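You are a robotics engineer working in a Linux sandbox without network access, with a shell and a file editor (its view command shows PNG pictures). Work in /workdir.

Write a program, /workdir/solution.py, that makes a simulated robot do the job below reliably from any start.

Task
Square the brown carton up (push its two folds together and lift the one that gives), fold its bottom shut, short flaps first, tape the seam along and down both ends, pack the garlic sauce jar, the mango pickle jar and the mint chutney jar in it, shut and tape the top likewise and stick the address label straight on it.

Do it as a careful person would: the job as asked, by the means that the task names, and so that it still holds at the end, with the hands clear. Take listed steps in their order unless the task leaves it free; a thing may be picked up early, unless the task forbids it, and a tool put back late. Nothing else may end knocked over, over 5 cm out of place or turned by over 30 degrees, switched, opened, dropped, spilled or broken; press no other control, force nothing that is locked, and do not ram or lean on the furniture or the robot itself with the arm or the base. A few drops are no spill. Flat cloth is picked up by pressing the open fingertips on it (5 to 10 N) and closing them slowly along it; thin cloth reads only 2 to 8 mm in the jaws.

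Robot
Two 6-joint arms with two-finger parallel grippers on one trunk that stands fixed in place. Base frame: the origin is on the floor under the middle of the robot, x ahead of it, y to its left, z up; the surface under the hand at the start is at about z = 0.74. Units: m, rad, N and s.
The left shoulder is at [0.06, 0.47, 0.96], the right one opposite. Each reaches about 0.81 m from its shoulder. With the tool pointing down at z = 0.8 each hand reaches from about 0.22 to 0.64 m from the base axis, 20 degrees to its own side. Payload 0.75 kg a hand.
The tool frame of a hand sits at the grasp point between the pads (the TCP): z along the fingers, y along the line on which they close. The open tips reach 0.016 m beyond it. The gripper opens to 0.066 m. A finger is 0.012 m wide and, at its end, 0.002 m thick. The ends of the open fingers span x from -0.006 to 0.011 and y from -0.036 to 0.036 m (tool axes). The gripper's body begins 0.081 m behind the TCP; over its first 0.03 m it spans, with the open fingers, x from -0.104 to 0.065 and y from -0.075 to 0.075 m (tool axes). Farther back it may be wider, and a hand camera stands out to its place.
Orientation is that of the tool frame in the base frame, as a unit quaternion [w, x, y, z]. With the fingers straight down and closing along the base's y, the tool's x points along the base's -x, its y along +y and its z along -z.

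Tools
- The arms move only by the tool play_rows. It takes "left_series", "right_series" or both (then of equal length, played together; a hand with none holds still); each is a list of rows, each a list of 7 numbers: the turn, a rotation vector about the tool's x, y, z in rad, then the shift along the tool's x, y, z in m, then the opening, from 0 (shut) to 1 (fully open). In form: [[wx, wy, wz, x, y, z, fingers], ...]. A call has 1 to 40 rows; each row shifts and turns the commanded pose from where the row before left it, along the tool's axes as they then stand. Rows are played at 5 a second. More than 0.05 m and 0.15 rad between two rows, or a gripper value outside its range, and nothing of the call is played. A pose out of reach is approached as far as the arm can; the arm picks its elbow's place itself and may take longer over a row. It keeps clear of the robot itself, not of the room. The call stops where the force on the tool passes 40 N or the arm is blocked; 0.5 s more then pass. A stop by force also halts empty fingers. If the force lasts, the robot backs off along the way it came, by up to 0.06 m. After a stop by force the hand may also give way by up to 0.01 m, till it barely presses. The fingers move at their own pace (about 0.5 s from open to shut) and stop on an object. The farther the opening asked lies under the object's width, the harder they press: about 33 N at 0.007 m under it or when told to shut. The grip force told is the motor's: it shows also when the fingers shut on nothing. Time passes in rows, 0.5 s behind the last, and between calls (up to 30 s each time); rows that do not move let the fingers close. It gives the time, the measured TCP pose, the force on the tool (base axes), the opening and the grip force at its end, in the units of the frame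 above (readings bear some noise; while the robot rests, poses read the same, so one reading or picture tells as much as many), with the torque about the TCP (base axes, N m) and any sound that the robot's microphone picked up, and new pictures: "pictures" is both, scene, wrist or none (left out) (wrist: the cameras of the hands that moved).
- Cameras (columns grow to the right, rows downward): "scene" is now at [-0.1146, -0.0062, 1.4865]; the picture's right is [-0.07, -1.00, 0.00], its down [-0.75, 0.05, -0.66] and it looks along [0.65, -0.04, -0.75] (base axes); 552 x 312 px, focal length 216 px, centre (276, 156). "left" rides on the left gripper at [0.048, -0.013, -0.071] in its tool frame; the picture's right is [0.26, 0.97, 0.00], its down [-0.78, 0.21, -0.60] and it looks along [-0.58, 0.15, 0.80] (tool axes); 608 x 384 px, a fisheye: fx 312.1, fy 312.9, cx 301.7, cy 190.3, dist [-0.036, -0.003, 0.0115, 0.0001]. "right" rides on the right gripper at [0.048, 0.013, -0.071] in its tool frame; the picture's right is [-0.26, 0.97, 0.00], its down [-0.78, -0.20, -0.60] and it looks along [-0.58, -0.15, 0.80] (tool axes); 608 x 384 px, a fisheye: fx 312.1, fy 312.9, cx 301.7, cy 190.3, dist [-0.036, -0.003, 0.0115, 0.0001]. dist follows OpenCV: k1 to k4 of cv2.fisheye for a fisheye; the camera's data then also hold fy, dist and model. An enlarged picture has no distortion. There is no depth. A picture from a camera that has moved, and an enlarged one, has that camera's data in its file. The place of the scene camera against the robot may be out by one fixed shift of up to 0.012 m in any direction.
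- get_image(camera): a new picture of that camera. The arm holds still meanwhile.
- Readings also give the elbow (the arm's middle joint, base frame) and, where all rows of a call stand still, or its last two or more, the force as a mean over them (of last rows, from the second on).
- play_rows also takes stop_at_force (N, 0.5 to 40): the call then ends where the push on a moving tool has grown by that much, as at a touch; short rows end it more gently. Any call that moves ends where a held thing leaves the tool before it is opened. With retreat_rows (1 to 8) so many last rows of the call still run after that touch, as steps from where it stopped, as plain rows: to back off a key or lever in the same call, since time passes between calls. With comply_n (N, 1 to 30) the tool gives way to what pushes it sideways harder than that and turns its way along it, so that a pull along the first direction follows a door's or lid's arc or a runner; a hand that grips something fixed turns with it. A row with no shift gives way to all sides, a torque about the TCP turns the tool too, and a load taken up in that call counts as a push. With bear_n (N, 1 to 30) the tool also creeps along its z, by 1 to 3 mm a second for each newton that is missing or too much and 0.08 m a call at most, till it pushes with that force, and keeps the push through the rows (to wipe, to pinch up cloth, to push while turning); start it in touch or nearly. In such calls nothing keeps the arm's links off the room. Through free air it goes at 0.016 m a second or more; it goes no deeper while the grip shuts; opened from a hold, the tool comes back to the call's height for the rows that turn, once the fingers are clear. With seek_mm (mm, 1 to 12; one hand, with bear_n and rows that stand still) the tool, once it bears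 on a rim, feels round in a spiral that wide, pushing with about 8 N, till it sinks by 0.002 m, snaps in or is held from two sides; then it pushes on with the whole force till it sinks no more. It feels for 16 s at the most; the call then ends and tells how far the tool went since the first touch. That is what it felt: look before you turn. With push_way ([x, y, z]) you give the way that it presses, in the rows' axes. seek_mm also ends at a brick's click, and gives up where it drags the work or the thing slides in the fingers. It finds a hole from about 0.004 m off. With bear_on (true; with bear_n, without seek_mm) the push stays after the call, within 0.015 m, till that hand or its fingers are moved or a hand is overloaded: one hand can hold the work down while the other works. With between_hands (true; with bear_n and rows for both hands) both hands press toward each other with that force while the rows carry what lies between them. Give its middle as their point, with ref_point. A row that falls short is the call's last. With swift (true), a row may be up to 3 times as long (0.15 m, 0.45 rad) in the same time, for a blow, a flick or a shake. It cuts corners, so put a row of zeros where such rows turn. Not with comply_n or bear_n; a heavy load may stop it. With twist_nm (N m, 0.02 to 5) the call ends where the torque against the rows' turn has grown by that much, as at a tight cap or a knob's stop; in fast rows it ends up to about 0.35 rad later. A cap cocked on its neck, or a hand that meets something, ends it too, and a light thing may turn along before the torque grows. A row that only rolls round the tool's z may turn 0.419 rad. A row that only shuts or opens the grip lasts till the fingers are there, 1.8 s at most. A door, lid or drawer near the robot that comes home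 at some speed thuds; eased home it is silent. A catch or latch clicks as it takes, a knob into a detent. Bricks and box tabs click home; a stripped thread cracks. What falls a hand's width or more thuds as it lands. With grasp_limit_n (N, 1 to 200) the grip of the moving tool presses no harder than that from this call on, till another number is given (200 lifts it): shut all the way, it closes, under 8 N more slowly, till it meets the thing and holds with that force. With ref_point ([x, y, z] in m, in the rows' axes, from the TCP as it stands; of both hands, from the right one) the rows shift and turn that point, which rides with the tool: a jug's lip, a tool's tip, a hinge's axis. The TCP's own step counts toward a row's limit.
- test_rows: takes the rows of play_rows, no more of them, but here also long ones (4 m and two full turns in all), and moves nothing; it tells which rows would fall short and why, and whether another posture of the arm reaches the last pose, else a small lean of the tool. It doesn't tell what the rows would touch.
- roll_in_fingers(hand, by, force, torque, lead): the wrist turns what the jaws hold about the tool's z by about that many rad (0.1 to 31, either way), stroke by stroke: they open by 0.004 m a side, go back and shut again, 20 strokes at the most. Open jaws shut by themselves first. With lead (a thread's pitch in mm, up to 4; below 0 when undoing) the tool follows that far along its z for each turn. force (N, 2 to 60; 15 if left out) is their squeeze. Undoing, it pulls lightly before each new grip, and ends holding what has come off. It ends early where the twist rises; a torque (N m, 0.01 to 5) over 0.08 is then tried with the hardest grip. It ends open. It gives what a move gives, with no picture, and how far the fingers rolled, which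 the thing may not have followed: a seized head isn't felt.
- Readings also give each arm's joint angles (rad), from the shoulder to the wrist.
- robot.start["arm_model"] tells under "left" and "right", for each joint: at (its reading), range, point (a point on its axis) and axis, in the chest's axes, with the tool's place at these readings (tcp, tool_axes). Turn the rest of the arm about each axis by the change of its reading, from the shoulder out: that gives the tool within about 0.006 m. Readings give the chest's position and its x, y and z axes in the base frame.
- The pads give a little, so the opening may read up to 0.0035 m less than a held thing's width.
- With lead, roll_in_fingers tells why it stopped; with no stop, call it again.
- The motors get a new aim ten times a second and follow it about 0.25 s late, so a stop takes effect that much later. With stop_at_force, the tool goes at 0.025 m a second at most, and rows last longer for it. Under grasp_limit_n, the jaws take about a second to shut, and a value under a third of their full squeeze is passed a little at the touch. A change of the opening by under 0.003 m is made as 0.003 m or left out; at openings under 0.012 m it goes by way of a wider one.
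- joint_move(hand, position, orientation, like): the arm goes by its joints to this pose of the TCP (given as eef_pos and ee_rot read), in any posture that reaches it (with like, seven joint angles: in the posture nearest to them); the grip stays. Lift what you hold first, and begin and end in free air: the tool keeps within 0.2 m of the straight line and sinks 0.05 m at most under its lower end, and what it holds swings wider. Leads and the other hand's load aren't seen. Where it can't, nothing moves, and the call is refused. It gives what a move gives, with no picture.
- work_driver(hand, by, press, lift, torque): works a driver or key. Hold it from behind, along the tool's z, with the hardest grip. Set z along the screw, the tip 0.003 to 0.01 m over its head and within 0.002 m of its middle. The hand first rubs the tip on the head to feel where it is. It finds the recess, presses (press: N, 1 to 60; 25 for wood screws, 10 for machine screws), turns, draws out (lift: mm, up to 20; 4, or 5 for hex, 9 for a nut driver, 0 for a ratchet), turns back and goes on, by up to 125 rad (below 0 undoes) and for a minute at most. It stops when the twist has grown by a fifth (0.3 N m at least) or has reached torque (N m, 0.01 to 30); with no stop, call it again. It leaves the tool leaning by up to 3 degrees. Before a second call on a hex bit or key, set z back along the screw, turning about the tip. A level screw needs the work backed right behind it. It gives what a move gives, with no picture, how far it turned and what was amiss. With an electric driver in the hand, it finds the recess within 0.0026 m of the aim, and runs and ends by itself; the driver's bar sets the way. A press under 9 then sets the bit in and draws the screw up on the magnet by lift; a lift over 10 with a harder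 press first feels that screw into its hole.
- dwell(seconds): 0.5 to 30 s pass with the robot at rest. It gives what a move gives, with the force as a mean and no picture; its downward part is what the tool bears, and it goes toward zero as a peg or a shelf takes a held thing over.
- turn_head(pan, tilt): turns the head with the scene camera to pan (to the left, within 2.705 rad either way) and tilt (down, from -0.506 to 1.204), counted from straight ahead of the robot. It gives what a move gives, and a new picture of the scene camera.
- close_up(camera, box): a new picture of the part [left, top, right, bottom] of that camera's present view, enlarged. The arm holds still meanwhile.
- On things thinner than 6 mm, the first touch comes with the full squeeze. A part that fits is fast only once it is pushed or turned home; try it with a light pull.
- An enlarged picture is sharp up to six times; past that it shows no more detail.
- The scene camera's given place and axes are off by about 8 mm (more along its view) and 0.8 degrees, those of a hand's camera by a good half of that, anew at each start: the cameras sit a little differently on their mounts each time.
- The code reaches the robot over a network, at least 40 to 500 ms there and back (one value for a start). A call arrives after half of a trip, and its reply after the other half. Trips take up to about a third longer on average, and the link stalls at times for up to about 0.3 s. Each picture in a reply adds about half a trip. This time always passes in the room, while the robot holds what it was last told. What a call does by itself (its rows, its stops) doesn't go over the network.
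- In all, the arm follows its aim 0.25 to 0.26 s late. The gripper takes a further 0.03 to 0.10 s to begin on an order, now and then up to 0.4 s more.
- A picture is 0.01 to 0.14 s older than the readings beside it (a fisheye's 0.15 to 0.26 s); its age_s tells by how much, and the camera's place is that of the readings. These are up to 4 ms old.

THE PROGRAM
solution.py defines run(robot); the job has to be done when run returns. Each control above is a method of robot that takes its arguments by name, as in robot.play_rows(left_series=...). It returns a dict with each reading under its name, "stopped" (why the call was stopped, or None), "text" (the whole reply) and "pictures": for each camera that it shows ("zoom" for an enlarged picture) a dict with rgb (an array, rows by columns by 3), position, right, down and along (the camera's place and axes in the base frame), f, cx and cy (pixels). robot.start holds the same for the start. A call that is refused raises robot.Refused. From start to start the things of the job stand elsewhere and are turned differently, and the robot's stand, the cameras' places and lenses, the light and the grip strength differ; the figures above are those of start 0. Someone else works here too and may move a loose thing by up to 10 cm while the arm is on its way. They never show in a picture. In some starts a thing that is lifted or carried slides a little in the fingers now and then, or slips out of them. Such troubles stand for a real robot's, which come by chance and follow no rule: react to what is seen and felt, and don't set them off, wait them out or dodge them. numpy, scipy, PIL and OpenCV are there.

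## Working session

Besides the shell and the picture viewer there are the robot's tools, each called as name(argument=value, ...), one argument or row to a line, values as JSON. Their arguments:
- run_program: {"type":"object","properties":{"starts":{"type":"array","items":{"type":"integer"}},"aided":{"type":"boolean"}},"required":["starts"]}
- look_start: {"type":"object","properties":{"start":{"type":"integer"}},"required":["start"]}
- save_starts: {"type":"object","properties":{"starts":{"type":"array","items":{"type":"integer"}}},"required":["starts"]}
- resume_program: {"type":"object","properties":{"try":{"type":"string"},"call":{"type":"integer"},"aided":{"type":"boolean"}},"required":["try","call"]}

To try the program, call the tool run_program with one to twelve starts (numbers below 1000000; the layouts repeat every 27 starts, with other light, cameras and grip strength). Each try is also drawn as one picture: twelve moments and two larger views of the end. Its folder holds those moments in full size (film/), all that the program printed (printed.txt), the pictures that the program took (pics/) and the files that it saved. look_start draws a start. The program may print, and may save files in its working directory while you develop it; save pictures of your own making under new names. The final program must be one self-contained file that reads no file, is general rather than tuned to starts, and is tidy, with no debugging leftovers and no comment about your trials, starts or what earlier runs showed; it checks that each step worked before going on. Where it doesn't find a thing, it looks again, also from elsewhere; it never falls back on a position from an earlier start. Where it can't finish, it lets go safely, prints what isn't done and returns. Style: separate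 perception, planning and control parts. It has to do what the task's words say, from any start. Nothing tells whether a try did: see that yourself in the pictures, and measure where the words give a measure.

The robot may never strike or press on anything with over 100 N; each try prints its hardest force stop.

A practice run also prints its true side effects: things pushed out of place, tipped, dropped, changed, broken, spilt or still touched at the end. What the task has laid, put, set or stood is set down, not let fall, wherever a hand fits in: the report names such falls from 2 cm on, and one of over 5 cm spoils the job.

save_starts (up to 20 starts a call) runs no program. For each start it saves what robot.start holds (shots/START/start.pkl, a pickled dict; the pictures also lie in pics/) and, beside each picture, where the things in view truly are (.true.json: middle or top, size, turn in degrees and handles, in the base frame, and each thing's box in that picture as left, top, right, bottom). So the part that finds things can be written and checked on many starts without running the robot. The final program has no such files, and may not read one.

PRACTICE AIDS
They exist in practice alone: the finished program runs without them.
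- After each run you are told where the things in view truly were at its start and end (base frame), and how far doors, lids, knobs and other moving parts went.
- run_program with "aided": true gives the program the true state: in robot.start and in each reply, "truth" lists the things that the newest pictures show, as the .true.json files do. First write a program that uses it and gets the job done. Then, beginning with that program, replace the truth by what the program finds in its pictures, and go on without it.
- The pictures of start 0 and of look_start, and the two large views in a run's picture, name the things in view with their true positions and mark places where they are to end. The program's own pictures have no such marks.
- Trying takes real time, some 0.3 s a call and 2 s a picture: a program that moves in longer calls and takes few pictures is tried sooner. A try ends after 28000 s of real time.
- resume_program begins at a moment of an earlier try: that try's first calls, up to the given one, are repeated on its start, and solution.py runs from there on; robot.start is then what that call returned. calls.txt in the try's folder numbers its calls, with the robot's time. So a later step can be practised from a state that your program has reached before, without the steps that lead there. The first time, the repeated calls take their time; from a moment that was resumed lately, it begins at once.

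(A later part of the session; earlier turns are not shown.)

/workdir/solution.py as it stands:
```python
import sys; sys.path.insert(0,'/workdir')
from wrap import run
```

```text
truly, parts that move: brown carton left bottom flap turns from 90 (shut) to 0 (open) degrees: 0 at the start, 0 to 90 on the way, 89.7 at the end; brown carton front bottom flap turns from 90 (shut) to 0 (open) degrees: 0 at the start, 0 to 90.4 on the way, 90 at the end; brown carton left wall turns from 90 (shut) to 0 (open) degrees: 2 at the start, 2 to 135 on the way, 89.8 at the end; brown carton back bottom flap turns from 90 (shut) to 0 (open) degrees: 0 at the start, 0 to 90.3 on the way, 90 at the end; brown carton back wall turns from 90 (shut) to 0 (open) degrees: 178 at the start, 45 to 178 on the way, 90.2 at the end; brown carton left top flap turns from 90 (shut) to 0 (open) degrees: 0 at the start, -0.7 to 90 on the way, 89.9 at the end; brown carton front top flap turns from 90 (shut) to 0 (open) degrees: 0 at the start, -0.2 to 90.3 on the way, 90.2 at the end; brown carton back top flap turns from 90 (shut) to 0 (open) degrees: 0 at the start, -2.9 to 90.3 on the way, 89.9 at the end
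15:50:54 [552] The carton is packed, taped and labelled.
steps 0:134 1:204 2:302 3:459 4:503 5:706 6:804 7:958 8:1014 cpu 49 16:20:05

start 1111: the program ran to its end; ended at 1006 s after 531 calls; force stops 0; side effects: none; picture: runs/097_start1111/film.png
truly, at the start (base frame, m): brown carton middle [0.438, -0.125, 0.742], turned -83.0 degrees; garlic sauce jar middle [0.33, 0.068, 0.782], turned 88.0 degrees; brown carton inside top [0.394, -0.13, 0.813], turned -83.0 degrees; mango pickle jar middle [0.332, 0.148, 0.782], turned 88.0 degrees; mint chutney jar middle [0.335, 0.228, 0.782], turned 88.0 degrees; address label middle [0.459, 0.218, 0.815], turned -82.0 degrees; label feeder middle [0.492, 0.223, 0.777], turned -82.0 degrees; brown carton left bottom flap middle [0.352, -0.099, 0.748], turned to 0.0 degrees (shut 90.0, open 0.0); brown carton front bottom flap middle [0.353, -0.135, 0.742], turned to 0.0 degrees (shut 90.0, open 0.0); preserves board middle [0.332, 0.148, 0.744], turned 88.0 degrees; brown carton left wall middle [0.434, -0.09, 0.748], turned to 2.0 degrees (shut 90.0, open 0.0); brown carton back bottom flap middle [0.369, -0.274, 0.751], turned to 0.0 degrees (shut 90.0, open 0.0); brown carton back wall middle [0.455, -0.263, 0.751], turned to 178.0 degrees (shut 90.0, open 0.0); red napkin middle [0.578, 0.476, 0.755], its own corners [[0.609, 0.51, 0.741], [0.659, 0.46, 0.741], [0.622, 0.398, 0.741], [0.486, 0.552, 0.741]], 32% lying open; brown carton left top flap middle [0.516, -0.08, 0.748], turned to 0.0 degrees (shut 90.0, open 0.0); brown carton front top flap middle [0.524, -0.114, 0.742], turned to 0.0 degrees (shut 90.0, open 0.0)
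truly, at the end (base frame, m): brown carton middle [0.447, -0.079, 0.792], turned -44.0 degrees; brown carton inside top [0.397, -0.13, 0.748], turned -44.0 degrees; mint chutney jar middle [0.387, -0.071, 0.78], turned -140.0 degrees; address label middle [0.423, -0.107, 0.845], turned -134.0 degrees; red tape gun middle [0.421, -0.44, 0.769], turned -6.0 degrees; brown carton back top flap middle [0.376, -0.16, 0.843], turned to 89.9 degrees (shut 90.0, open 0.0); brown carton back wall middle [0.351, -0.185, 0.792], turned to 92.4 degrees (shut 90.0, open 0.0); brown carton right top flap middle [0.449, -0.182, 0.839], turned to 89.8 degrees (shut 90.0, open 0.0); striped tea towel middle [-0.034, 0.68, 0.987], its own corners [[0.107, 0.687, 0.862], [-0.168, 0.693, 0.861], [-0.168, 0.671, 0.87], [0.106, 0.675, 0.869]], 6% lying open; brown carton right wall middle [0.475, -0.206, 0.792], turned to 87.6 degrees (shut 90.0, open 0.0); brown carton left top flap middle [0.349, -0.081, 0.839], turned to 89.8 degrees (shut 90.0, open 0.0); brown carton front top flap middle [0.422, -0.104, 0.843], turned to 90.2 degrees (shut 90.0, open 0.0); label feeder middle [0.492, 0.223, 0.777], turned -82.0 degrees; preserves board middle [0.332, 0.148, 0.744], turned 88.0 degrees
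truly, parts that move: brown carton left bottom flap turns from 90 (shut) to 0 (open) degrees: 0 at the start, 0 to 90 on the way, 89.7 at the end; brown carton front bottom flap turns from 90 (shut) to 0 (open) degrees: 0 at the start, 0 to 90.3 on the way, 90 at the end; brown carton left wall turns from 90 (shut) to 0 (open) degrees: 2 at the start, 2 to 135 on the way, 87.6 at the end; brown carton back bottom flap turns from 90 (shut) to 0 (open) degrees: 0 at the start, -0.1 to 90.3 on the way, 90 at the end; brown carton back wall turns from 90 (shut) to 0 (open) degrees: 178 at the start, 45 to 178 on the way, 92.4 at the end; brown carton left top flap turns from 90 (shut) to 0 (open) degrees: 0 at the start, 0 to 90 on the way, 89.8 at the end; brown carton front top flap turns from 90 (shut) to 0 (open) degrees: 0 at the start, -1.3 to 90.3 on the way, 90.2 at the end; brown carton back top flap turns from 90 (shut) to 0 (open) degrees: 0 at the start, -1.3 to 90.3 on the way, 89.9 at the end
15:51:23 [531] The carton is packed, taped and labelled.
steps 0:137 1:209 2:317 3:462 4:512 5:696 6:801 7:948 8:1006 cpu 55 16:19:22

start 1123: the program ran to its end; ended at 1293 s after 677 calls; force stops 0; side effects: none; picture: runs/097_start1123/film.png
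truly, at the start (base frame, m): brown carton middle [0.429, -0.054, 0.742], turned -112.0 degrees; garlic sauce jar middle [0.403, 0.251, 0.782], turned 137.0 degrees; brown carton inside top [0.387, -0.037, 0.813], turned -112.0 degrees; mango pickle jar middle [0.345, 0.305, 0.782], turned 137.0 degrees; mint chutney jar middle [0.286, 0.36, 0.782], turned 137.0 degrees; address label middle [0.527, 0.186, 0.815], turned -99.0 degrees; brown carton left bottom flap middle [0.366, 0.01, 0.748], turned to 0.0 degrees (shut 90.0, open 0.0); brown carton front bottom flap middle [0.349, -0.021, 0.742], turned to 0.0 degrees (shut 90.0, open 0.0); brown carton left wall middle [0.442, -0.021, 0.748], turned to 2.0 degrees (shut 90.0, open 0.0); brown carton back bottom flap middle [0.295, -0.15, 0.751], turned to 0.0 degrees (shut 90.0, open 0.0); brown carton left top flap middle [0.518, -0.053, 0.748], turned to 0.0 degrees (shut 90.0, open 0.0); brown carton back wall middle [0.375, -0.183, 0.751], turned to 178.0 degrees (shut 90.0, open 0.0); brown carton front top flap middle [0.508, -0.087, 0.742], turned to 0.0 degrees (shut 90.0, open 0.0); brown carton back top flap middle [0.455, -0.216, 0.751], turned to 0.0 degrees (shut 90.0, open 0.0); label feeder middle [0.559, 0.181, 0.777], turned -99.0 degrees; preserves board middle [0.345, 0.305, 0.744], turned 137.0 degrees
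truly, at the end (base frame, m): brown carton middle [0.424, -0.061, 0.792], turned -45.0 degrees; brown carton inside top [0.373, -0.111, 0.748], turned -45.0 degrees; mint chutney jar middle [0.364, -0.048, 0.78], turned -18.0 degrees; address label middle [0.402, -0.087, 0.845], turned -134.0 degrees; preserves board middle [0.344, 0.305, 0.744], turned 137.0 degrees; brown carton back top flap middle [0.347, -0.137, 0.843], turned to 89.9 degrees (shut 90.0, open 0.0); red tape gun middle [0.443, -0.38, 0.769], turned 0.0 degrees; brown carton back wall middle [0.322, -0.162, 0.792], turned to 90.3 degrees (shut 90.0, open 0.0); brown carton right top flap middle [0.423, -0.162, 0.839], turned to 89.9 degrees (shut 90.0, open 0.0); brown carton right wall middle [0.448, -0.188, 0.792], turned to 89.7 degrees (shut 90.0, open 0.0); brown carton front top flap middle [0.398, -0.086, 0.843], turned to 90.2 degrees (shut 90.0, open 0.0); brown carton left top flap middle [0.323, -0.061, 0.839], turned to 89.9 degrees (shut 90.0, open 0.0)
truly, parts that move: brown carton left bottom flap turns from 90 (shut) to 0 (open) degrees: 0 at the start, 0 to 90 on the way, 89.7 at the end; brown carton front bottom flap turns from 90 (shut) to 0 (open) degrees: 0 at the start, 0 to 90.3 on the way, 90 at the end; brown carton left wall turns from 90 (shut) to 0 (open) degrees: 2 at the start, 2 to 135 on the way, 89.7 at the end; brown carton back bottom flap turns from 90 (shut) to 0 (open) degrees: 0 at the start, 0 to 90.3 on the way, 90 at the end; brown carton left top flap turns from 90 (shut) to 0 (open) degrees: 0 at the start, 0 to 90 on the way, 89.9 at the end; brown carton back wall turns from 90 (shut) to 0 (open) degrees: 178 at the start, 45 to 178 on the way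, 90.3 at the end; brown carton front top flap turns from 90 (shut) to 0 (open) degrees: 0 at the start, -1.2 to 90.3 on the way, 90.2 at the end; brown carton back top flap turns from 90 (shut) to 0 (open) degrees: 0 at the start, -3.4 to 90.3 on the way, 89.9 at the end
15:50:55 [301] Trouble in packing the jars: the garlic sauce jar has slipped out of the left hand
[551] Trouble in taping the top: the gun's roller does not run as it should
[677] The carton is packed, taped and labelled.
steps 0:137 1:273 2:384 3:548 4:596 5:842 6:950 7:1223 8:1292 cpu 65 16:28:25

start 1127: the program ran to its end; ended at 1233 s after 621 calls; force stops 0; side effects: none; picture: runs/097_start1127/film.png
truly, at the start (base frame, m): brown carton middle [0.511, -0.093, 0.742], turned -127.0 degrees; garlic sauce jar middle [0.422, 0.145, 0.782], turned 77.0 degrees; brown carton inside top [0.476, -0.066, 0.813], turned -127.0 degrees; mango pickle jar middle [0.44, 0.223, 0.782], turned 77.0 degrees; mint chutney jar middle [0.457, 0.301, 0.782], turned 77.0 degrees; address label middle [0.601, 0.229, 0.815], turned -62.0 degrees; preserves board middle [0.44, 0.223, 0.744], turned 77.0 degrees; brown carton back bottom flap middle [0.359, -0.153, 0.751], turned to 0.0 degrees (shut 90.0, open 0.0); brown carton right bottom flap middle [0.341, -0.184, 0.744], turned to -0.0 degrees (shut 90.0, open 0.0); label feeder middle [0.63, 0.245, 0.777], turned -62.0 degrees; brown carton front bottom flap middle [0.442, -0.041, 0.742], turned to 0.0 degrees (shut 90.0, open 0.0); brown carton back wall middle [0.428, -0.205, 0.751], turned to 178.0 degrees (shut 90.0, open 0.0); brown carton left bottom flap middle [0.466, -0.015, 0.748], turned to 0.0 degrees (shut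 90.0, open 0.0); brown carton left wall middle [0.532, -0.064, 0.748], turned to 2.0 degrees (shut 90.0, open 0.0); brown carton back top flap middle [0.497, -0.256, 0.751], turned to 0.0 degrees (shut 90.0, open 0.0); red napkin middle [0.628, 0.477, 0.755], its own corners [[0.659, 0.51, 0.741], [0.709, 0.46, 0.741], [0.672, 0.399, 0.741], [0.536, 0.552, 0.741]], 32% lying open
truly, at the end (base frame, m): brown carton middle [0.435, -0.085, 0.792], turned -47.0 degrees; mint chutney jar middle [0.374, -0.073, 0.78], turned 85.0 degrees; address label middle [0.41, -0.109, 0.845], turned -136.0 degrees; striped tea towel middle [0.016, 0.68, 0.987], its own corners [[0.157, 0.687, 0.862], [-0.118, 0.693, 0.861], [-0.118, 0.671, 0.87], [0.155, 0.675, 0.869]], 6% lying open; brown carton back top flap middle [0.356, -0.158, 0.843], turned to 89.7 degrees (shut 90.0, open 0.0); brown carton back wall middle [0.33, -0.183, 0.792], turned to 90.1 degrees (shut 90.0, open 0.0); brown carton right top flap middle [0.431, -0.186, 0.839], turned to 89.9 degrees (shut 90.0, open 0.0); red tape gun middle [0.461, -0.441, 0.769], turned -16.0 degrees; brown carton right wall middle [0.455, -0.212, 0.792], turned to 89.9 degrees (shut 90.0, open 0.0); brown carton front top flap middle [0.409, -0.109, 0.843], turned to 90.2 degrees (shut 90.0, open 0.0); brown carton left top flap middle [0.334, -0.082, 0.839], turned to 89.9 degrees (shut 90.0, open 0.0); preserves board middle [0.439, 0.222, 0.744], turned 78.0 degrees
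truly, parts that move: brown carton back bottom flap turns from 90 (shut) to 0 (open) degrees: 0 at the start, -0.1 to 90.3 on the way, 90 at the end; brown carton right bottom flap turns from 90 (shut) to 0 (open) degrees: -0 at the start, -0.6 to 90 on the way, 89.7 at the end; brown carton front bottom flap turns from 90 (shut) to 0 (open) degrees: 0 at the start, 0 to 90.3 on the way, 90 at the end; brown carton back wall turns from 90 (shut) to 0 (open) degrees: 178 at the start, 45 to 178 on the way, 90.1 at the end; brown carton left bottom flap turns from 90 (shut) to 0 (open) degrees: 0 at the start, 0 to 90 on the way, 89.7 at the end; brown carton left wall turns from 90 (shut) to 0 (open) degrees: 2 at the start, 2 to 135 on the way, 89.9 at the end; brown carton back top flap turns from 90 (shut) to 0 (open) degrees: 0 at the start, -3.2 to 90.3 on the way, 89.7 at the end; brown carton right wall turns from 90 (shut) to 0 (open) degrees: 2 at the start, 2 to 90 on the way, 89.9 at the end
15:50:55 [621] The carton is packed, taped and labelled.
steps 0:150 1:303 2:424 3:588 4:638 5:888 6:1000 7:1163 8:1232 cpu 56 16:25:46

start 1131: the program ran to its end; ended at 1192 s after 653 calls; force stops 1, the hardest at 40 N; side effects: none; picture: runs/097_start1131/film.png
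truly, at the start (base frame, m): brown carton middle [0.434, -0.082, 0.742], turned -69.0 degrees; garlic sauce jar middle [0.329, 0.315, 0.782], turned -98.0 degrees; brown carton inside top [0.392, -0.097, 0.813], turned -69.0 degrees; mango pickle jar middle [0.317, 0.236, 0.782], turned -98.0 degrees; mint chutney jar middle [0.306, 0.157, 0.782], turned -98.0 degrees; address label middle [0.534, 0.242, 0.815], turned -108.0 degrees; brown carton left bottom flap middle [0.344, -0.078, 0.748], turned to 0.0 degrees (shut 90.0, open 0.0); brown carton left wall middle [0.421, -0.049, 0.748], turned to 2.0 degrees (shut 90.0, open 0.0); brown carton front bottom flap middle [0.353, -0.112, 0.742], turned to 0.0 degrees (shut 90.0, open 0.0); brown carton left top flap middle [0.498, -0.02, 0.748], turned to 0.0 degrees (shut 90.0, open 0.0); brown carton front top flap middle [0.514, -0.051, 0.742], turned to 0.0 degrees (shut 90.0, open 0.0); preserves board middle [0.317, 0.236, 0.744], turned -98.0 degrees; brown carton back bottom flap middle [0.402, -0.243, 0.751], turned to 0.0 degrees (shut 90.0, open 0.0); brown carton back wall middle [0.483, -0.212, 0.751], turned to 178.0 degrees (shut 90.0, open 0.0); label feeder middle [0.565, 0.232, 0.777], turned -108.0 degrees; brown carton back top flap middle [0.564, -0.182, 0.751], turned to 0.0 degrees (shut 90.0, open 0.0)
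truly, at the end (base frame, m): brown carton middle [0.446, -0.071, 0.792], turned -43.0 degrees; garlic sauce jar middle [0.385, -0.064, 0.78], turned 154.0 degrees; address label middle [0.419, -0.097, 0.845], turned -133.0 degrees; red tape gun middle [0.434, -0.41, 0.769], turned -14.0 degrees; brown carton back top flap middle [0.374, -0.151, 0.843], turned to 89.9 degrees (shut 90.0, open 0.0); brown carton back wall middle [0.349, -0.177, 0.792], turned to 90.6 degrees (shut 90.0, open 0.0); preserves board middle [0.318, 0.236, 0.744], turned -98.0 degrees; brown carton right top flap middle [0.45, -0.173, 0.839], turned to 90.0 degrees (shut 90.0, open 0.0); brown carton right wall middle [0.476, -0.197, 0.792], turned to 89.4 degrees (shut 90.0, open 0.0); brown carton left top flap middle [0.346, -0.076, 0.839], turned to 90.0 degrees (shut 90.0, open 0.0); brown carton front top flap middle [0.422, -0.097, 0.843], turned to 90.3 degrees (shut 90.0, open 0.0)
truly, parts that move: brown carton left bottom flap turns from 90 (shut) to 0 (open) degrees: 0 at the start, 0 to 90 on the way, 89.7 at the end; brown carton left wall turns from 90 (shut) to 0 (open) degrees: 2 at the start, 2 to 135 on the way, 89.4 at the end; brown carton front bottom flap turns from 90 (shut) to 0 (open) degrees: 0 at the start, 0 to 90.3 on the way, 90 at the end; brown carton left top flap turns from 90 (shut) to 0 (open) degrees: 0 at the start, 0 to 90 on the way, 90 at the end; brown carton front top flap turns from 90 (shut) to 0 (open) degrees: 0 at the start, -0.4 to 90.3 on the way, 90.3 at the end; brown carton back bottom flap turns from 90 (shut) to 0 (open) degrees: 0 at the start, -0.5 to 90.3 on the way, 90 at the end; brown carton back wall turns from 90 (shut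) to 0 (open) degrees: 178 at the start, 45 to 178 on the way, 90.6 at the end; brown carton back top flap turns from 90 (shut) to 0 (open) degrees: 0 at the start, -1.7 to 90.3 on the way, 89.9 at the end
15:51:50 [227] Trouble in taping the bottom: the gun's roller does not run as it should
[413] Trouble in packing the jars: the mango pickle jar is not to be seen
[653] The carton is packed, taped and labelled.
steps 0:152 1:218 2:331 3:586 4:645 5:874 6:977 7:1130 8:1192 cpu 56 16:25:01

start 1107: the program ran to its end; ended at 984 s after 518 calls; force stops 0; side effects: none; picture: runs/097_start1107/film.png
truly, at the start (base frame, m): brown carton middle [0.442, -0.068, 0.742], turned -69.0 degrees; garlic sauce jar middle [0.42, 0.348, 0.782], turned -90.0 degrees; brown carton inside top [0.401, -0.085, 0.813], turned -69.0 degrees; mango pickle jar middle [0.42, 0.268, 0.782], turned -90.0 degrees; mint chutney jar middle [0.42, 0.188, 0.782], turned -90.0 degrees; address label middle [0.56, 0.224, 0.815], turned -101.0 degrees; brown carton left bottom flap middle [0.353, -0.066, 0.748], turned to 0.0 degrees (shut 90.0, open 0.0); brown carton left wall middle [0.429, -0.036, 0.748], turned to 2.0 degrees (shut 90.0, open 0.0); brown carton front bottom flap middle [0.362, -0.1, 0.742], turned to 0.0 degrees (shut 90.0, open 0.0); brown carton left top flap middle [0.506, -0.006, 0.748], turned to 0.0 degrees (shut 90.0, open 0.0); brown carton front top flap middle [0.523, -0.037, 0.742], turned to 0.0 degrees (shut 90.0, open 0.0); brown carton back bottom flap middle [0.413, -0.23, 0.751], turned to 0.0 degrees (shut 90.0, open 0.0); brown carton back wall middle [0.493, -0.199, 0.751], turned to 178.0 degrees (shut 90.0, open 0.0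); brown carton back top flap middle [0.574, -0.167, 0.751], turned to 0.0 degrees (shut 90.0, open 0.0); preserves board middle [0.42, 0.268, 0.744], turned -90.0 degrees; label feeder middle [0.592, 0.217, 0.777], turned -101.0 degrees
truly, at the end (base frame, m): brown carton middle [0.444, -0.085, 0.792], turned -44.0 degrees; garlic sauce jar middle [0.383, -0.08, 0.78], turned -20.0 degrees; address label middle [0.416, -0.112, 0.845], turned -134.0 degrees; striped tea towel middle [0.016, 0.63, 0.987], its own corners [[0.157, 0.637, 0.862], [-0.118, 0.643, 0.861], [-0.118, 0.621, 0.87], [0.156, 0.625, 0.869]], 6% lying open; brown carton back top flap middle [0.37, -0.163, 0.843], turned to 89.8 degrees (shut 90.0, open 0.0); brown carton back wall middle [0.345, -0.189, 0.792], turned to 90.5 degrees (shut 90.0, open 0.0); brown carton right top flap middle [0.446, -0.186, 0.839], turned to 90.0 degrees (shut 90.0, open 0.0); red tape gun middle [0.48, -0.482, 0.769], turned 17.0 degrees; preserves board middle [0.42, 0.268, 0.744], turned -90.0 degrees; brown carton right wall middle [0.472, -0.211, 0.792], turned to 89.5 degrees (shut 90.0, open 0.0); brown carton left top flap middle [0.344, -0.087, 0.839], turned to 89.9 degrees (shut 90.0, open 0.0); brown carton front top flap middle [0.419, -0.111, 0.843], turned to 90.3 degrees (shut 90.0, open 0.0)
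truly, parts that move: brown carton left bottom flap turns from 90 (shut) to 0 (open) degrees: 0 at the start, 0 to 90 on the way, 89.7 at the end; brown carton left wall turns from 90 (shut) to 0 (open) degrees: 2 at the start, 2 to 135 on the way, 89.5 at the end; brown carton front bottom flap turns from 90 (shut) to 0 (open) degrees: 0 at the start, 0 to 90.3 on the way, 90 at the end; brown carton left top flap turns from 90 (shut) to 0 (open) degrees: 0 at the start, 0 to 90 on the way, 89.9 at the end; brown carton front top flap turns from 90 (shut) to 0 (open) degrees: 0 at the start, -1.5 to 90.3 on the way, 90.3 at the end; brown carton back bottom flap turns from 90 (shut) to 0 (open) degrees: 0 at the start, -0.8 to 90.3 on the way, 90 at the end; brown carton back wall turns from 90 (shut) to 0 (open) degrees: 178 at the start, 45 to 178 on the way, 90.5 at the end; brown carton back top flap turns from 90 (shut) to 0 (open) degrees: 0 at the start, -2.4 to 90.3 on the way, 89.8 at the end
15:51:47 [518] The carton is packed, taped and labelled.
steps 0:136 1:190 2:284 3:438 4:486 5:669 6:775 7:925 8:984 cpu 48 16:19:09

start 1115: the program ran to its end; ended at 1117 s after 578 calls; force stops 0; side effects: none; picture: runs/097_start1115/film.png
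truly, at the start (base frame, m): brown carton middle [0.453, -0.021, 0.742], turned -78.0 degrees; garlic sauce jar middle [0.312, 0.176, 0.782], turned 76.0 degrees; brown carton inside top [0.409, -0.03, 0.813], turned -78.0 degrees; mango pickle jar middle [0.331, 0.254, 0.782], turned 76.0 degrees; mint chutney jar middle [0.35, 0.331, 0.782], turned 76.0 degrees; address label middle [0.515, 0.35, 0.815], turned -123.0 degrees; brown carton left bottom flap middle [0.365, -0.003, 0.748], turned to 0.0 degrees (shut 90.0, open 0.0); brown carton front bottom flap middle [0.368, -0.039, 0.742], turned to 0.0 degrees (shut 90.0, open 0.0); brown carton left wall middle [0.446, 0.014, 0.748], turned to 2.0 degrees (shut 90.0, open 0.0); brown carton left top flap middle [0.526, 0.031, 0.748], turned to 0.0 degrees (shut 90.0, open 0.0); brown carton back bottom flap middle [0.397, -0.176, 0.751], turned to 0.0 degrees (shut 90.0, open 0.0); preserves board middle [0.331, 0.254, 0.744], turned 76.0 degrees; brown carton front top flap middle [0.537, -0.003, 0.742], turned to 0.0 degrees (shut 90.0, open 0.0); brown carton back wall middle [0.482, -0.158, 0.751], turned to 178.0 degrees (shut 90.0, open 0.0); brown carton back top flap middle [0.566, -0.14, 0.751], turned to 0.0 degrees (shut 90.0, open 0.0); label feeder middle [0.542, 0.332, 0.777], turned -123.0 degrees
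truly, at the end (base frame, m): brown carton middle [0.443, -0.071, 0.792], turned -44.0 degrees; mint chutney jar middle [0.381, -0.062, 0.78], turned 145.0 degrees; address label middle [0.423, -0.097, 0.845], turned -133.0 degrees; brown carton back top flap middle [0.369, -0.15, 0.843], turned to 89.8 degrees (shut 90.0, open 0.0); preserves board middle [0.331, 0.254, 0.744], turned 76.0 degrees; brown carton back wall middle [0.344, -0.176, 0.792], turned to 90.3 degrees (shut 90.0, open 0.0); red tape gun middle [0.446, -0.344, 0.769], turned 5.0 degrees; brown carton right top flap middle [0.445, -0.173, 0.839], turned to 89.7 degrees (shut 90.0, open 0.0); brown carton right wall middle [0.471, -0.197, 0.792], turned to 89.7 degrees (shut 90.0, open 0.0); brown carton left top flap middle [0.342, -0.074, 0.839], turned to 89.7 degrees (shut 90.0, open 0.0); brown carton front top flap middle [0.418, -0.097, 0.843], turned to 90.1 degrees (shut 90.0, open 0.0); label feeder middle [0.542, 0.332, 0.777], turned -123.0 degrees
truly, parts that move: brown carton left bottom flap turns from 90 (shut) to 0 (open) degrees: 0 at the start, 0 to 90 on the way, 89.7 at the end; brown carton front bottom flap turns from 90 (shut) to 0 (open) degrees: 0 at the start, 0 to 90.3 on the way, 90 at the end; brown carton left wall turns from 90 (shut) to 0 (open) degrees: 2 at the start, 2 to 135 on the way, 89.7 at the end; brown carton left top flap turns from 90 (shut) to 0 (open) degrees: 0 at the start, 0 to 90 on the way, 89.7 at the end; brown carton back bottom flap turns from 90 (shut) to 0 (open) degrees: 0 at the start, -0.8 to 90.3 on the way, 90 at the end; brown carton front top flap turns from 90 (shut) to 0 (open) degrees: 0 at the start, -0.4 to 90.2 on the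 way, 90.1 at the end; brown carton back wall turns from 90 (shut) to 0 (open) degrees: 178 at the start, 45 to 178 on the way, 90.3 at the end; brown carton back top flap turns from 90 (shut) to 0 (open) degrees: 0 at the start, -1.9 to 90.3 on the way, 89.8 at the end
15:51:24 [265] Trouble in turning the carton over: the carton has not turned
[578] The carton is packed, taped and labelled.
steps 0:144 1:225 2:334 3:496 4:576 5:782 6:884 7:1041 8:1117 cpu 60 16:22:22

start 1119: the program ran to its end; ended at 1349 s after 584 calls; force stops 0; side effects: none; picture: runs/097_start1119/film.png
truly, at the start (base frame, m): brown carton middle [0.401, -0.125, 0.742], turned -99.0 degrees; garlic sauce jar middle [0.355, 0.078, 0.782], turned 95.0 degrees; brown carton inside top [0.357, -0.118, 0.813], turned -99.0 degrees; mango pickle jar middle [0.348, 0.158, 0.782], turned 95.0 degrees; mint chutney jar middle [0.341, 0.238, 0.782], turned 95.0 degrees; address label middle [0.542, 0.202, 0.815], turned -77.0 degrees; brown carton left bottom flap middle [0.325, -0.077, 0.748], turned to 0.0 degrees (shut 90.0, open 0.0); brown carton left wall middle [0.407, -0.09, 0.748], turned to 2.0 degrees (shut 90.0, open 0.0); brown carton front bottom flap middle [0.316, -0.111, 0.742], turned to 0.0 degrees (shut 90.0, open 0.0); brown carton left top flap middle [0.488, -0.103, 0.748], turned to 0.0 degrees (shut 90.0, open 0.0); preserves board middle [0.348, 0.158, 0.744], turned 95.0 degrees; brown carton front top flap middle [0.486, -0.138, 0.742], turned to 0.0 degrees (shut 90.0, open 0.0); brown carton back bottom flap middle [0.294, -0.249, 0.751], turned to 0.0 degrees (shut 90.0, open 0.0); label feeder middle [0.574, 0.21, 0.777], turned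 -77.0 degrees; brown carton back wall middle [0.379, -0.263, 0.751], turned to 178.0 degrees (shut 90.0, open 0.0); brown carton back top flap middle [0.464, -0.276, 0.751], turned to 0.0 degrees (shut 90.0, open 0.0)
truly, at the end (base frame, m): brown carton middle [0.442, -0.083, 0.792], turned -45.0 degrees; mint chutney jar middle [0.379, -0.069, 0.78], turned -32.0 degrees; address label middle [0.415, -0.109, 0.845], turned -135.0 degrees; brown carton back top flap middle [0.365, -0.159, 0.843], turned to 89.8 degrees (shut 90.0, open 0.0); red tape gun middle [0.43, -0.457, 0.769], turned 7.0 degrees; brown carton back wall middle [0.34, -0.184, 0.792], turned to 90.2 degrees (shut 90.0, open 0.0); brown carton right top flap middle [0.441, -0.184, 0.839], turned to 89.9 degrees (shut 90.0, open 0.0); brown carton right wall middle [0.466, -0.209, 0.792], turned to 89.8 degrees (shut 90.0, open 0.0); brown carton left top flap middle [0.34, -0.083, 0.839], turned to 89.9 degrees (shut 90.0, open 0.0); brown carton front top flap middle [0.416, -0.108, 0.843], turned to 90.2 degrees (shut 90.0, open 0.0); preserves board middle [0.348, 0.158, 0.744], turned 95.0 degrees
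truly, parts that move: brown carton left bottom flap turns from 90 (shut) to 0 (open) degrees: 0 at the start, 0 to 90 on the way, 89.7 at the end; brown carton left wall turns from 90 (shut) to 0 (open) degrees: 2 at the start, 2 to 135 on the way, 89.8 at the end; brown carton front bottom flap turns from 90 (shut) to 0 (open) degrees: 0 at the start, -0.1 to 90.3 on the way, 90 at the end; brown carton left top flap turns from 90 (shut) to 0 (open) degrees: 0 at the start, 0 to 90 on the way, 89.9 at the end; brown carton front top flap turns from 90 (shut) to 0 (open) degrees: 0 at the start, 0 to 90.3 on the way, 90.2 at the end; brown carton back bottom flap turns from 90 (shut) to 0 (open) degrees: 0 at the start, -0.3 to 90.3 on the way, 90 at the end; brown carton back wall turns from 90 (shut) to 0 (open) degrees: 178 at the start, 45 to 178 on the way, 90.2 at the end; brown carton back top flap turns from 90 (shut) to 0 (open) degrees: 0 at the start, -2.6 to 90.3 on the way, 89.8 at the end
15:51:50 [584] The carton is packed, taped and labelled.
steps 0:171 1:310 2:449 3:639 4:697 5:942 6:1076 7:1275 8:1348 cpu 59 16:27:44

start 1129: the program ran to its end; ended at 1235 s after 635 calls; force stops 0; side effects: none; picture: runs/097_start1129/film.png
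truly, at the start (base frame, m): brown carton middle [0.449, -0.103, 0.742], turned -82.0 degrees; garlic sauce jar middle [0.356, 0.08, 0.782], turned 76.0 degrees; brown carton inside top [0.405, -0.109, 0.813], turned -82.0 degrees; mango pickle jar middle [0.375, 0.157, 0.782], turned 76.0 degrees; mint chutney jar middle [0.394, 0.235, 0.782], turned 76.0 degrees; address label middle [0.533, 0.276, 0.815], turned -114.0 degrees; preserves board middle [0.375, 0.157, 0.744], turned 76.0 degrees; brown carton left bottom flap middle [0.363, -0.079, 0.748], turned to 0.0 degrees (shut 90.0, open 0.0); brown carton front bottom flap middle [0.364, -0.114, 0.742], turned to 0.0 degrees (shut 90.0, open 0.0); brown carton left wall middle [0.445, -0.068, 0.748], turned to 2.0 degrees (shut 90.0, open 0.0); brown carton back bottom flap middle [0.382, -0.253, 0.751], turned to 0.0 degrees (shut 90.0, open 0.0); label feeder middle [0.563, 0.263, 0.777], turned -114.0 degrees; brown carton left top flap middle [0.526, -0.057, 0.748], turned to 0.0 degrees (shut 90.0, open 0.0); brown carton back wall middle [0.468, -0.241, 0.751], turned to 178.0 degrees (shut 90.0, open 0.0); brown carton front top flap middle [0.535, -0.091, 0.742], turned to 0.0 degrees (shut 90.0, open 0.0)
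truly, at the end (base frame, m): brown carton middle [0.444, -0.089, 0.792], turned -47.0 degrees; mint chutney jar middle [0.386, -0.077, 0.78], turned -110.0 degrees; address label middle [0.415, -0.115, 0.845], turned -136.0 degrees; red tape gun middle [0.434, -0.448, 0.769], turned 8.0 degrees; brown carton back top flap middle [0.366, -0.163, 0.843], turned to 89.8 degrees (shut 90.0, open 0.0); brown carton back wall middle [0.34, -0.188, 0.792], turned to 90.2 degrees (shut 90.0, open 0.0); brown carton right top flap middle [0.441, -0.19, 0.839], turned to 89.9 degrees (shut 90.0, open 0.0); striped tea towel middle [-0.034, 0.68, 0.987], its own corners [[0.107, 0.687, 0.862], [-0.168, 0.693, 0.861], [-0.168, 0.671, 0.87], [0.106, 0.675, 0.869]], 6% lying open; brown carton right wall middle [0.466, -0.216, 0.792], turned to 89.8 degrees (shut 90.0, open 0.0); brown carton front top flap middle [0.419, -0.113, 0.843], turned to 90.3 degrees (shut 90.0, open 0.0); brown carton left top flap middle [0.344, -0.087, 0.839], turned to 89.9 degrees (shut 90.0, open 0.0); preserves board middle [0.375, 0.158, 0.744], turned 76.0 degrees
truly, parts that move: brown carton left bottom flap turns from 90 (shut) to 0 (open) degrees: 0 at the start, 0 to 90 on the way, 89.7 at the end; brown carton front bottom flap turns from 90 (shut) to 0 (open) degrees: 0 at the start, 0 to 90.3 on the way, 90 at the end; brown carton left wall turns from 90 (shut) to 0 (open) degrees: 2 at the start, 2 to 135 on the way, 89.8 at the end; brown carton back bottom flap turns from 90 (shut) to 0 (open) degrees: 0 at the start, -1.4 to 90.4 on the way, 90 at the end; brown carton left top flap turns from 90 (shut) to 0 (open) degrees: 0 at the start, 0 to 90 on the way, 89.9 at the end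; brown carton back wall turns from 90 (shut) to 0 (open) degrees: 178 at the start, 45 to 178 on the way, 90.2 at the end; brown carton front top flap turns from 90 (shut) to 0 (open) degrees: 0 at the start, -0.2 to 90.3 on the way, 90.3 at the end; brown carton back top flap turns from 90 (shut) to 0 (open) degrees: 0 at the start, -2 to 90.3 on the way, 89.8 at the end
15:51:21 [635] The carton is packed, taped and labelled.
steps 0:157 1:292 2:412 3:602 4:658 5:866 6:980 7:1161 8:1234 cpu 65 16:25:25

start 1109: the program ran to its end; ended at 463 s after 234 calls; force stops 2, the hardest at 40 N; side effects: none; picture: runs/097_start1109/film.png
truly, at the start (base frame, m): brown carton middle [0.498, -0.118, 0.742], turned -84.0 degrees; garlic sauce jar middle [0.422, 0.124, 0.782], turned 80.0 degrees; brown carton inside top [0.453, -0.123, 0.813], turned -84.0 degrees; mango pickle jar middle [0.435, 0.202, 0.782], turned 80.0 degrees; mint chutney jar middle [0.449, 0.281, 0.782], turned 80.0 degrees; address label middle [0.618, 0.12, 0.815], turned -68.0 degrees; brown carton left bottom flap middle [0.412, -0.092, 0.748], turned to 0.0 degrees (shut 90.0, open 0.0); preserves board middle [0.435, 0.202, 0.744], turned 80.0 degrees; brown carton front bottom flap middle [0.412, -0.127, 0.742], turned to 0.0 degrees (shut 90.0, open 0.0); brown carton back bottom flap middle [0.426, -0.266, 0.751], turned to 0.0 degrees (shut 90.0, open 0.0); brown carton left wall middle [0.494, -0.083, 0.748], turned to 2.0 degrees (shut 90.0, open 0.0); brown carton back wall middle [0.512, -0.257, 0.751], turned to 178.0 degrees (shut 90.0, open 0.0); brown carton left top flap middle [0.576, -0.075, 0.748], turned to 0.0 degrees (shut 90.0, open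 0.0); brown carton front top flap middle [0.584, -0.11, 0.742], turned to 0.0 degrees (shut 90.0, open 0.0); brown carton back top flap middle [0.598, -0.249, 0.751], turned to 0.0 degrees (shut 90.0, open 0.0); label feeder middle [0.649, 0.132, 0.777], turned -68.0 degrees
truly, at the end (base frame, m): brown carton middle [0.49, -0.165, 0.742], turned -93.0 degrees; garlic sauce jar middle [0.422, 0.124, 0.782], turned 80.0 degrees; brown carton inside top [0.445, -0.163, 0.814], turned -93.0 degrees; mango pickle jar middle [0.435, 0.202, 0.782], turned 80.0 degrees; mint chutney jar middle [0.449, 0.281, 0.782], turned 80.0 degrees; address label middle [0.618, 0.12, 0.815], turned -68.0 degrees; striped tea towel middle [0.066, 0.63, 0.987], its own corners [[0.207, 0.637, 0.862], [-0.068, 0.643, 0.861], [-0.068, 0.621, 0.87], [0.206, 0.625, 0.869]], 6% lying open; brown carton back bottom flap middle [0.395, -0.299, 0.762], turned to 0.1 degrees (shut 90.0, open 0.0); brown carton right bottom flap middle [0.397, -0.335, 0.75], turned to -0.0 degrees (shut 90.0, open 0.0); brown carton back wall middle [0.481, -0.304, 0.762], turned to 173.5 degrees (shut 90.0, open 0.0); red tape gun middle [0.521, -0.502, 0.769], turned 20.0 degrees; preserves board middle [0.435, 0.202, 0.744], turned 80.0 degrees; brown carton front bottom flap middle [0.404, -0.16, 0.742], turned to -0.0 degrees (shut 90.0, open 0.0)
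truly, parts that move: brown carton left bottom flap turns from 90 (shut) to 0 (open) degrees: 0 at the start, 0 to 0.5 on the way, 0.5 at the end; brown carton front bottom flap turns from 90 (shut) to 0 (open) degrees: 0 at the start, 0 to 0.1 on the way, -0 at the end; brown carton back bottom flap turns from 90 (shut) to 0 (open) degrees: 0 at the start, 0 to 0.1 on the way, 0.1 at the end; brown carton left wall turns from 90 (shut) to 0 (open) degrees: 2 at the start, 2 to 29.8 on the way, 6.5 at the end; brown carton back wall turns from 90 (shut) to 0 (open) degrees: 178 at the start, 150.2 to 178 on the way, 173.5 at the end; brown carton left top flap turns from 90 (shut) to 0 (open) degrees: 0 at the start, 0 to 0.1 on the way, 0.1 at the end; brown carton front top flap turns from 90 (shut) to 0 (open) degrees: 0 at the start, 0 to 0.3 on the way, 0.3 at the end; brown carton back top flap turns from 90 (shut) to 0 (open) degrees: 0 at the start, 0 to 0.1 on the way, 0.1 at the end
15:51:51 [111] Trouble in squaring the carton up: stopped in row 3 (left hand): the force on the tool passed its limit at 40 
[156] Trouble in squaring the carton up: stopped in row 5 (left hand): the force on the tool passed its limit at 40 
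[187] Trouble in squaring the carton up: there is no place for the carton where the hands can work on it
[194] Trouble in squaring the carton up: there is no place for the carton where the hands can work on it
[201] Trouble in squaring the carton up: there is no place for the carton where the hands can work on it
[208] Trouble in squaring the carton up: there is no place for the carton where the hands can work on it
[216] Trouble in squaring the carton up: there is no place for the carton where the hands can work on it
[234] Not done: squaring the carton up, folding the bottom shut, taping the bottom, turning the carton over, packing
steps 0:163 1:351 cpu 99 16:03:46
```

```bash
cd /workdir && cp tmp/solution_096.py solution.py; sed -n 1,75p runs/097_start1106/log.txt | grep -v "> start" | cut -c1-200; echo ...; tail -22 runs/097_start1106/log.txt | cut -c1-200
```

```text
   2     2 == looking the table over
  16     6 find_carton (386 -194 746) y-124.6 sq2 lies up[0, 0, 0, 0] lo[0, 0, 0, 0] | TRUE (377 -197 746) y-124.5 z[ 0.82 -0.57  0.01] sq2  
  76   144 find_carton (377 -197 746) y-125.0 sq2 lies up[0, 0, 0, 0] lo[0, 0, 0, 0] | TRUE (376 -198 747) y-124.8 z[ 0.82 -0.57  0.  ] sq2  
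  76   144 look_round zero L[ 0.1 -0.2  0.6 -0.4 -0.9 -0.1] R[-0.3 -0.7  0.9  0.4 -0.9 -2.3] looks 17 [9s]
  76   144 == squaring the carton up
  76   144 > bring SQUARING
  76   144   place [(455 -170 746) y-77.0 sq2 lies up[0, 0, 0, 0] lo[0, 0, 0, 0] -1] [5s]
  76   144   > move_gun_aside
  76   144     > take_gun
  78   160       find_gun right (424 -449 769) y-1.7 moved 0.8 | TRUE (423 -451 769) y-3.0 tilt0 
  80   162       find_gun right (423 -450 769) y-1.8 moved 1.1 | TRUE (423 -451 769) y-3.0 tilt0 
  82   165       grasp right tape gun gap 0.0221 miss (3 0 1) 
  83   167     > lay_gun (420 -535 769)
  86   181       FORCED lower
  87   183       lowered right tape gun off (11 -3 16) F [-16.   6.  35.]
  90   187       find_gun right (439 -534 769) y11.4 moved 19.4 | TRUE (440 -534 769) y11.0 tilt0 
  92   194     find_carton (377 -197 746) y-125.0 sq2 lies up[0, 0, 0, 0] lo[0, 0, 0, 0] | TRUE (376 -197 746) y-124.8 z[ 0.82 -0.57  0.  ] sq2  
  92   194   place [(425 -200 746) y-70.0 sq2 lies up[0, 0, 0, 0] lo[0, 0, 0, 0] 0.3526] [5s]
  92   194   > carry (425 -200 746) y-70.0 sq2 lies up[0, 0, 0, 0] lo[0, 0, 0, 0]
 100   216     find_carton (332 -255 746) y-113.9 sq2 lies up[0, 0, 0, 0] lo[0, 0, 0, 0] | TRUE (331 -256 746) y-113.6 z[ 0.92 -0.4  -0.  ] sq2  
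 100   216   place [(425 -200 746) y-70.0 sq2 lies up[0, 0, 0, 0] lo[0, 0, 0, 0] 0.3526] [5s]
 100   216   > carry (425 -200 746) y-70.0 sq2 lies up[0, 0, 0, 0] lo[0, 0, 0, 0]
 108   240     find_carton (329 -258 746) y-112.0 sq2 lies up[0, 0, 0, 0] lo[0, 0, 0, 0] | TRUE (329 -259 746) y-112.1 z[ 0.93 -0.38 -0.  ] sq2  
 108   240   place [(425 -200 746) y-70.0 sq2 lies up[0, 0, 0, 0] lo[0, 0, 0, 0] 0.3526] [5s]
 108   240   > carry (425 -200 746) y-70.0 sq2 lies up[0, 0, 0, 0] lo[0, 0, 0, 0]
 116   264     find_carton (329 -258 746) y-110.9 sq2 lies up[0, 0, 0, 0] lo[0, 0, 0, 0] | TRUE (328 -259 746) y-110.8 z[ 0.93 -0.35 -0.  ] sq2  
 116   264 PRINT Trouble in squaring the carton up: the carton does not come to its place
 116   264 > recover
 118   264   find_jar garlic sauce jar None (322 213 749) moved 0.1 | TRUE (322 213 782) y-64.0 tilt0 
 119   264   find_jar mango pickle jar None (358 142 749) moved 0.2 | TRUE (357 141 782) y-64.0 tilt0 
 120   264   find_jar mint chutney jar None (393 70 749) moved 0.2 | TRUE (392 69 782) y-64.0 tilt0 
 121   264   find_gun None (441 -533 769) y10.7 moved 2.0 | TRUE (440 -534 769) y11.0 tilt0 
 122   264   find_carton (329 -258 746) y-110.9 sq2 lies up[0, 0, 0, 0] lo[0, 0, 0, 0] | TRUE (328 -259 746) y-110.8 z[ 0.93 -0.35 -0.  ] sq2  
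 122   264 > bring SQUARING
 122   264   place [(425 -200 746) y-70.0 sq2 lies up[0, 0, 0, 0] lo[0, 0, 0, 0] 0.3526] [5s]
 122   264   > carry (425 -200 746) y-70.0 sq2 lies up[0, 0, 0, 0] lo[0, 0, 0, 0]
 130   290     find_carton (330 -257 746) y-110.0 sq2 lies up[0, 0, 0, 0] lo[0, 0, 0, 0] | TRUE (330 -259 746) y-109.8 z[ 0.94 -0.34  0.  ] sq2  
 130   290   place [(425 -200 746) y-70.0 sq2 lies up[0, 0, 0, 0] lo[0, 0, 0, 0] 0.3526] [5s]
 130   290   > carry (425 -200 746) y-70.0 sq2 lies up[0, 0, 0, 0] lo[0, 0, 0, 0]
 138   313     find_carton (331 -258 746) y-109.3 sq2 lies up[0, 0, 0, 0] lo[0, 0, 0, 0] | TRUE (331 -260 746) y-109.4 z[ 0.94 -0.33 -0.  ] sq2  
 138   313   place [(425 -200 746) y-70.0 sq2 lies up[0, 0, 0, 0] lo[0, 0, 0, 0] 0.3526] [5s]
 138   313   > carry (425 -200 746) y-70.0 sq2 lies up[0, 0, 0, 0] lo[0, 0, 0, 0]
 146   338     find_carton (332 -258 746) y-109.2 sq2 lies up[0, 0, 0, 0] lo[0, 0, 0, 0] | TRUE (331 -260 746) y-109.3 z[ 0.94 -0.33 -0.  ] sq2  
 146   338   place [(425 -200 746) y-70.0 sq2 lies up[0, 0, 0, 0] lo[0, 0, 0, 0] 0.3526] [5s]
 146   338   > carry (425 -200 746) y-70.0 sq2 lies up[0, 0, 0, 0] lo[0, 0, 0, 0]
 154   362     find_carton (332 -256 746) y-109.2 sq2 lies up[0, 0, 0, 0] lo[0, 0, 0, 0] | TRUE (331 -258 746) y-109.3 z[ 0.94 -0.33 -0.  ] sq2  
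 154   362 PRINT Trouble in squaring the carton up: the carton does not come to its place
 154   362 > recover
 155   362   find_jar garlic sauce jar None (322 213 749) moved 0.0 | TRUE (322 213 782) y-64.0 tilt0 
 156   362   find_jar mango pickle jar None (358 141 749) moved 0.1 | TRUE (357 141 782) y-64.0 tilt0 
 158   362   find_jar mint chutney jar None (393 70 749) moved 0.0 | TRUE (392 69 782) y-64.0 tilt0 
 159   362   find_gun None (440 -533 769) y10.7 moved 0.1 | TRUE (440 -534 769) y11.0 tilt0 
 160   362   find_carton (332 -256 746) y-109.2 sq2 lies up[0, 0, 0, 0] lo[0, 0, 0, 0] | TRUE (331 -258 746) y-109.3 z[ 0.94 -0.33 -0.  ] sq2  
 160   362 > bring SQUARING
 160   362   place [(425 -200 746) y-70.0 sq2 lies up[0, 0, 0, 0] lo[0, 0, 0, 0] 0.3526] [5s]
 160   362   > carry (425 -200 746) y-70.0 sq2 lies up[0, 0, 0, 0] lo[0, 0, 0, 0]
 168   388     find_carton (333 -258 746) y-108.8 sq2 lies up[0, 0, 0, 0] lo[0, 0, 0, 0] | TRUE (332 -259 746) y-108.7 z[ 0.95 -0.32 -0.  ] sq2  
 168   388   place [(425 -200 746) y-70.0 sq2 lies up[0, 0, 0, 0] lo[0, 0, 0, 0] 0.3526] [4s]
 168   388   > carry (425 -200 746) y-70.0 sq2 lies up[0, 0, 0, 0] lo[0, 0, 0, 0]
 176   411     find_carton (332 -256 746) y-108.5 sq2 lies up[0, 0, 0, 0] lo[0, 0, 0, 0] | TRUE (331 -258 746) y-108.6 z[ 0.95 -0.32 -0.  ] sq2  
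 176   411   place [(425 -200 746) y-70.0 sq2 lies up[0, 0, 0, 0] lo[0, 0, 0, 0] 0.3526] [4s]
 176   411   > carry (425 -200 746) y-70.0 sq2 lies up[0, 0, 0, 0] lo[0, 0, 0, 0]
 184   433     find_carton (332 -256 746) y-108.3 sq2 lies up[0, 0, 0, 0] lo[0, 0, 0, 0] | TRUE (331 -257 746) y-108.1 z[ 0.95 -0.31  0.  ] sq2  
 184   433   place [(425 -200 746) y-70.0 sq2 lies up[0, 0, 0, 0] lo[0, 0, 0, 0] 0.3526] [5s]
...
 316   760   > carry (425 -200 746) y-70.0 sq2 lies up[0, 0, 0, 0] lo[0, 0, 0, 0]
 316   760     > start l:(-0.085,16,-1):0.82 r:(0.0,8,-1):0.97
 324   783     find_carton (343 -256 746) y-105.8 sq2 lies up[0, 0, 0, 0] lo[0, 0, 0, 0] | TRUE (342 -258 747) y-105.9 z[ 0.96 -0.27  0.  ] sq2  
 324   783   place [(425 -200 746) y-70.0 sq2 lies up[0, 0, 0, 0] lo[0, 0, 0, 0] 0.3526] [5s]
 324   783   > carry (425 -200 746) y-70.0 sq2 lies up[0, 0, 0, 0] lo[0, 0, 0, 0]
 324   783     > start l:(-0.085,16,-1):0.81 r:(0.0,8,-1):0.97
 332   805     find_carton (344 -257 746) y-105.4 sq2 lies up[0, 0, 0, 0] lo[0, 0, 0, 0] | TRUE (343 -259 746) y-105.6 z[ 0.96 -0.27 -0.  ] sq2  
 332   805   place [(425 -200 746) y-70.0 sq2 lies up[0, 0, 0, 0] lo[0, 0, 0, 0] 0.3526] [5s]
 332   805   > carry (425 -200 746) y-70.0 sq2 lies up[0, 0, 0, 0] lo[0, 0, 0, 0]
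 332   805     > start l:(-0.085,16,-1):0.79 r:(0.0,8,-1):0.97
 340   828     find_carton (343 -254 746) y-105.1 sq2 lies up[0, 0, 0, 0] lo[0, 0, 0, 0] | TRUE (342 -256 746) y-105.4 z[ 0.96 -0.27 -0.  ] sq2  
 340   828 PRINT Trouble in squaring the carton up: the carton does not come to its place
 340   828 > give_up
 340   828   > take_gun
 340   828     > start r:0:0.99
 345   839     find_gun right (439 -534 769) y11.5 moved 1.8 | TRUE (440 -534 769) y11.0 tilt0 
 347   841     find_gun right (438 -534 769) y11.4 moved 0.7 | TRUE (440 -534 769) y11.0 tilt0 
 349   844     grasp right tape gun gap 0.0218 miss (1 4 -1) 
 350   846   > lay_gun (425 -450 769)
 350   846   PRINT Trouble in letting go: no hand finds a way to the tape gun's place
 350   846 PRINT Not done: squaring the carton up, folding the bottom shut, taping the bottom, turning the carton over, packing the jars, folding the top shut, taping the top, sticking the label on
 350   846 stop
```

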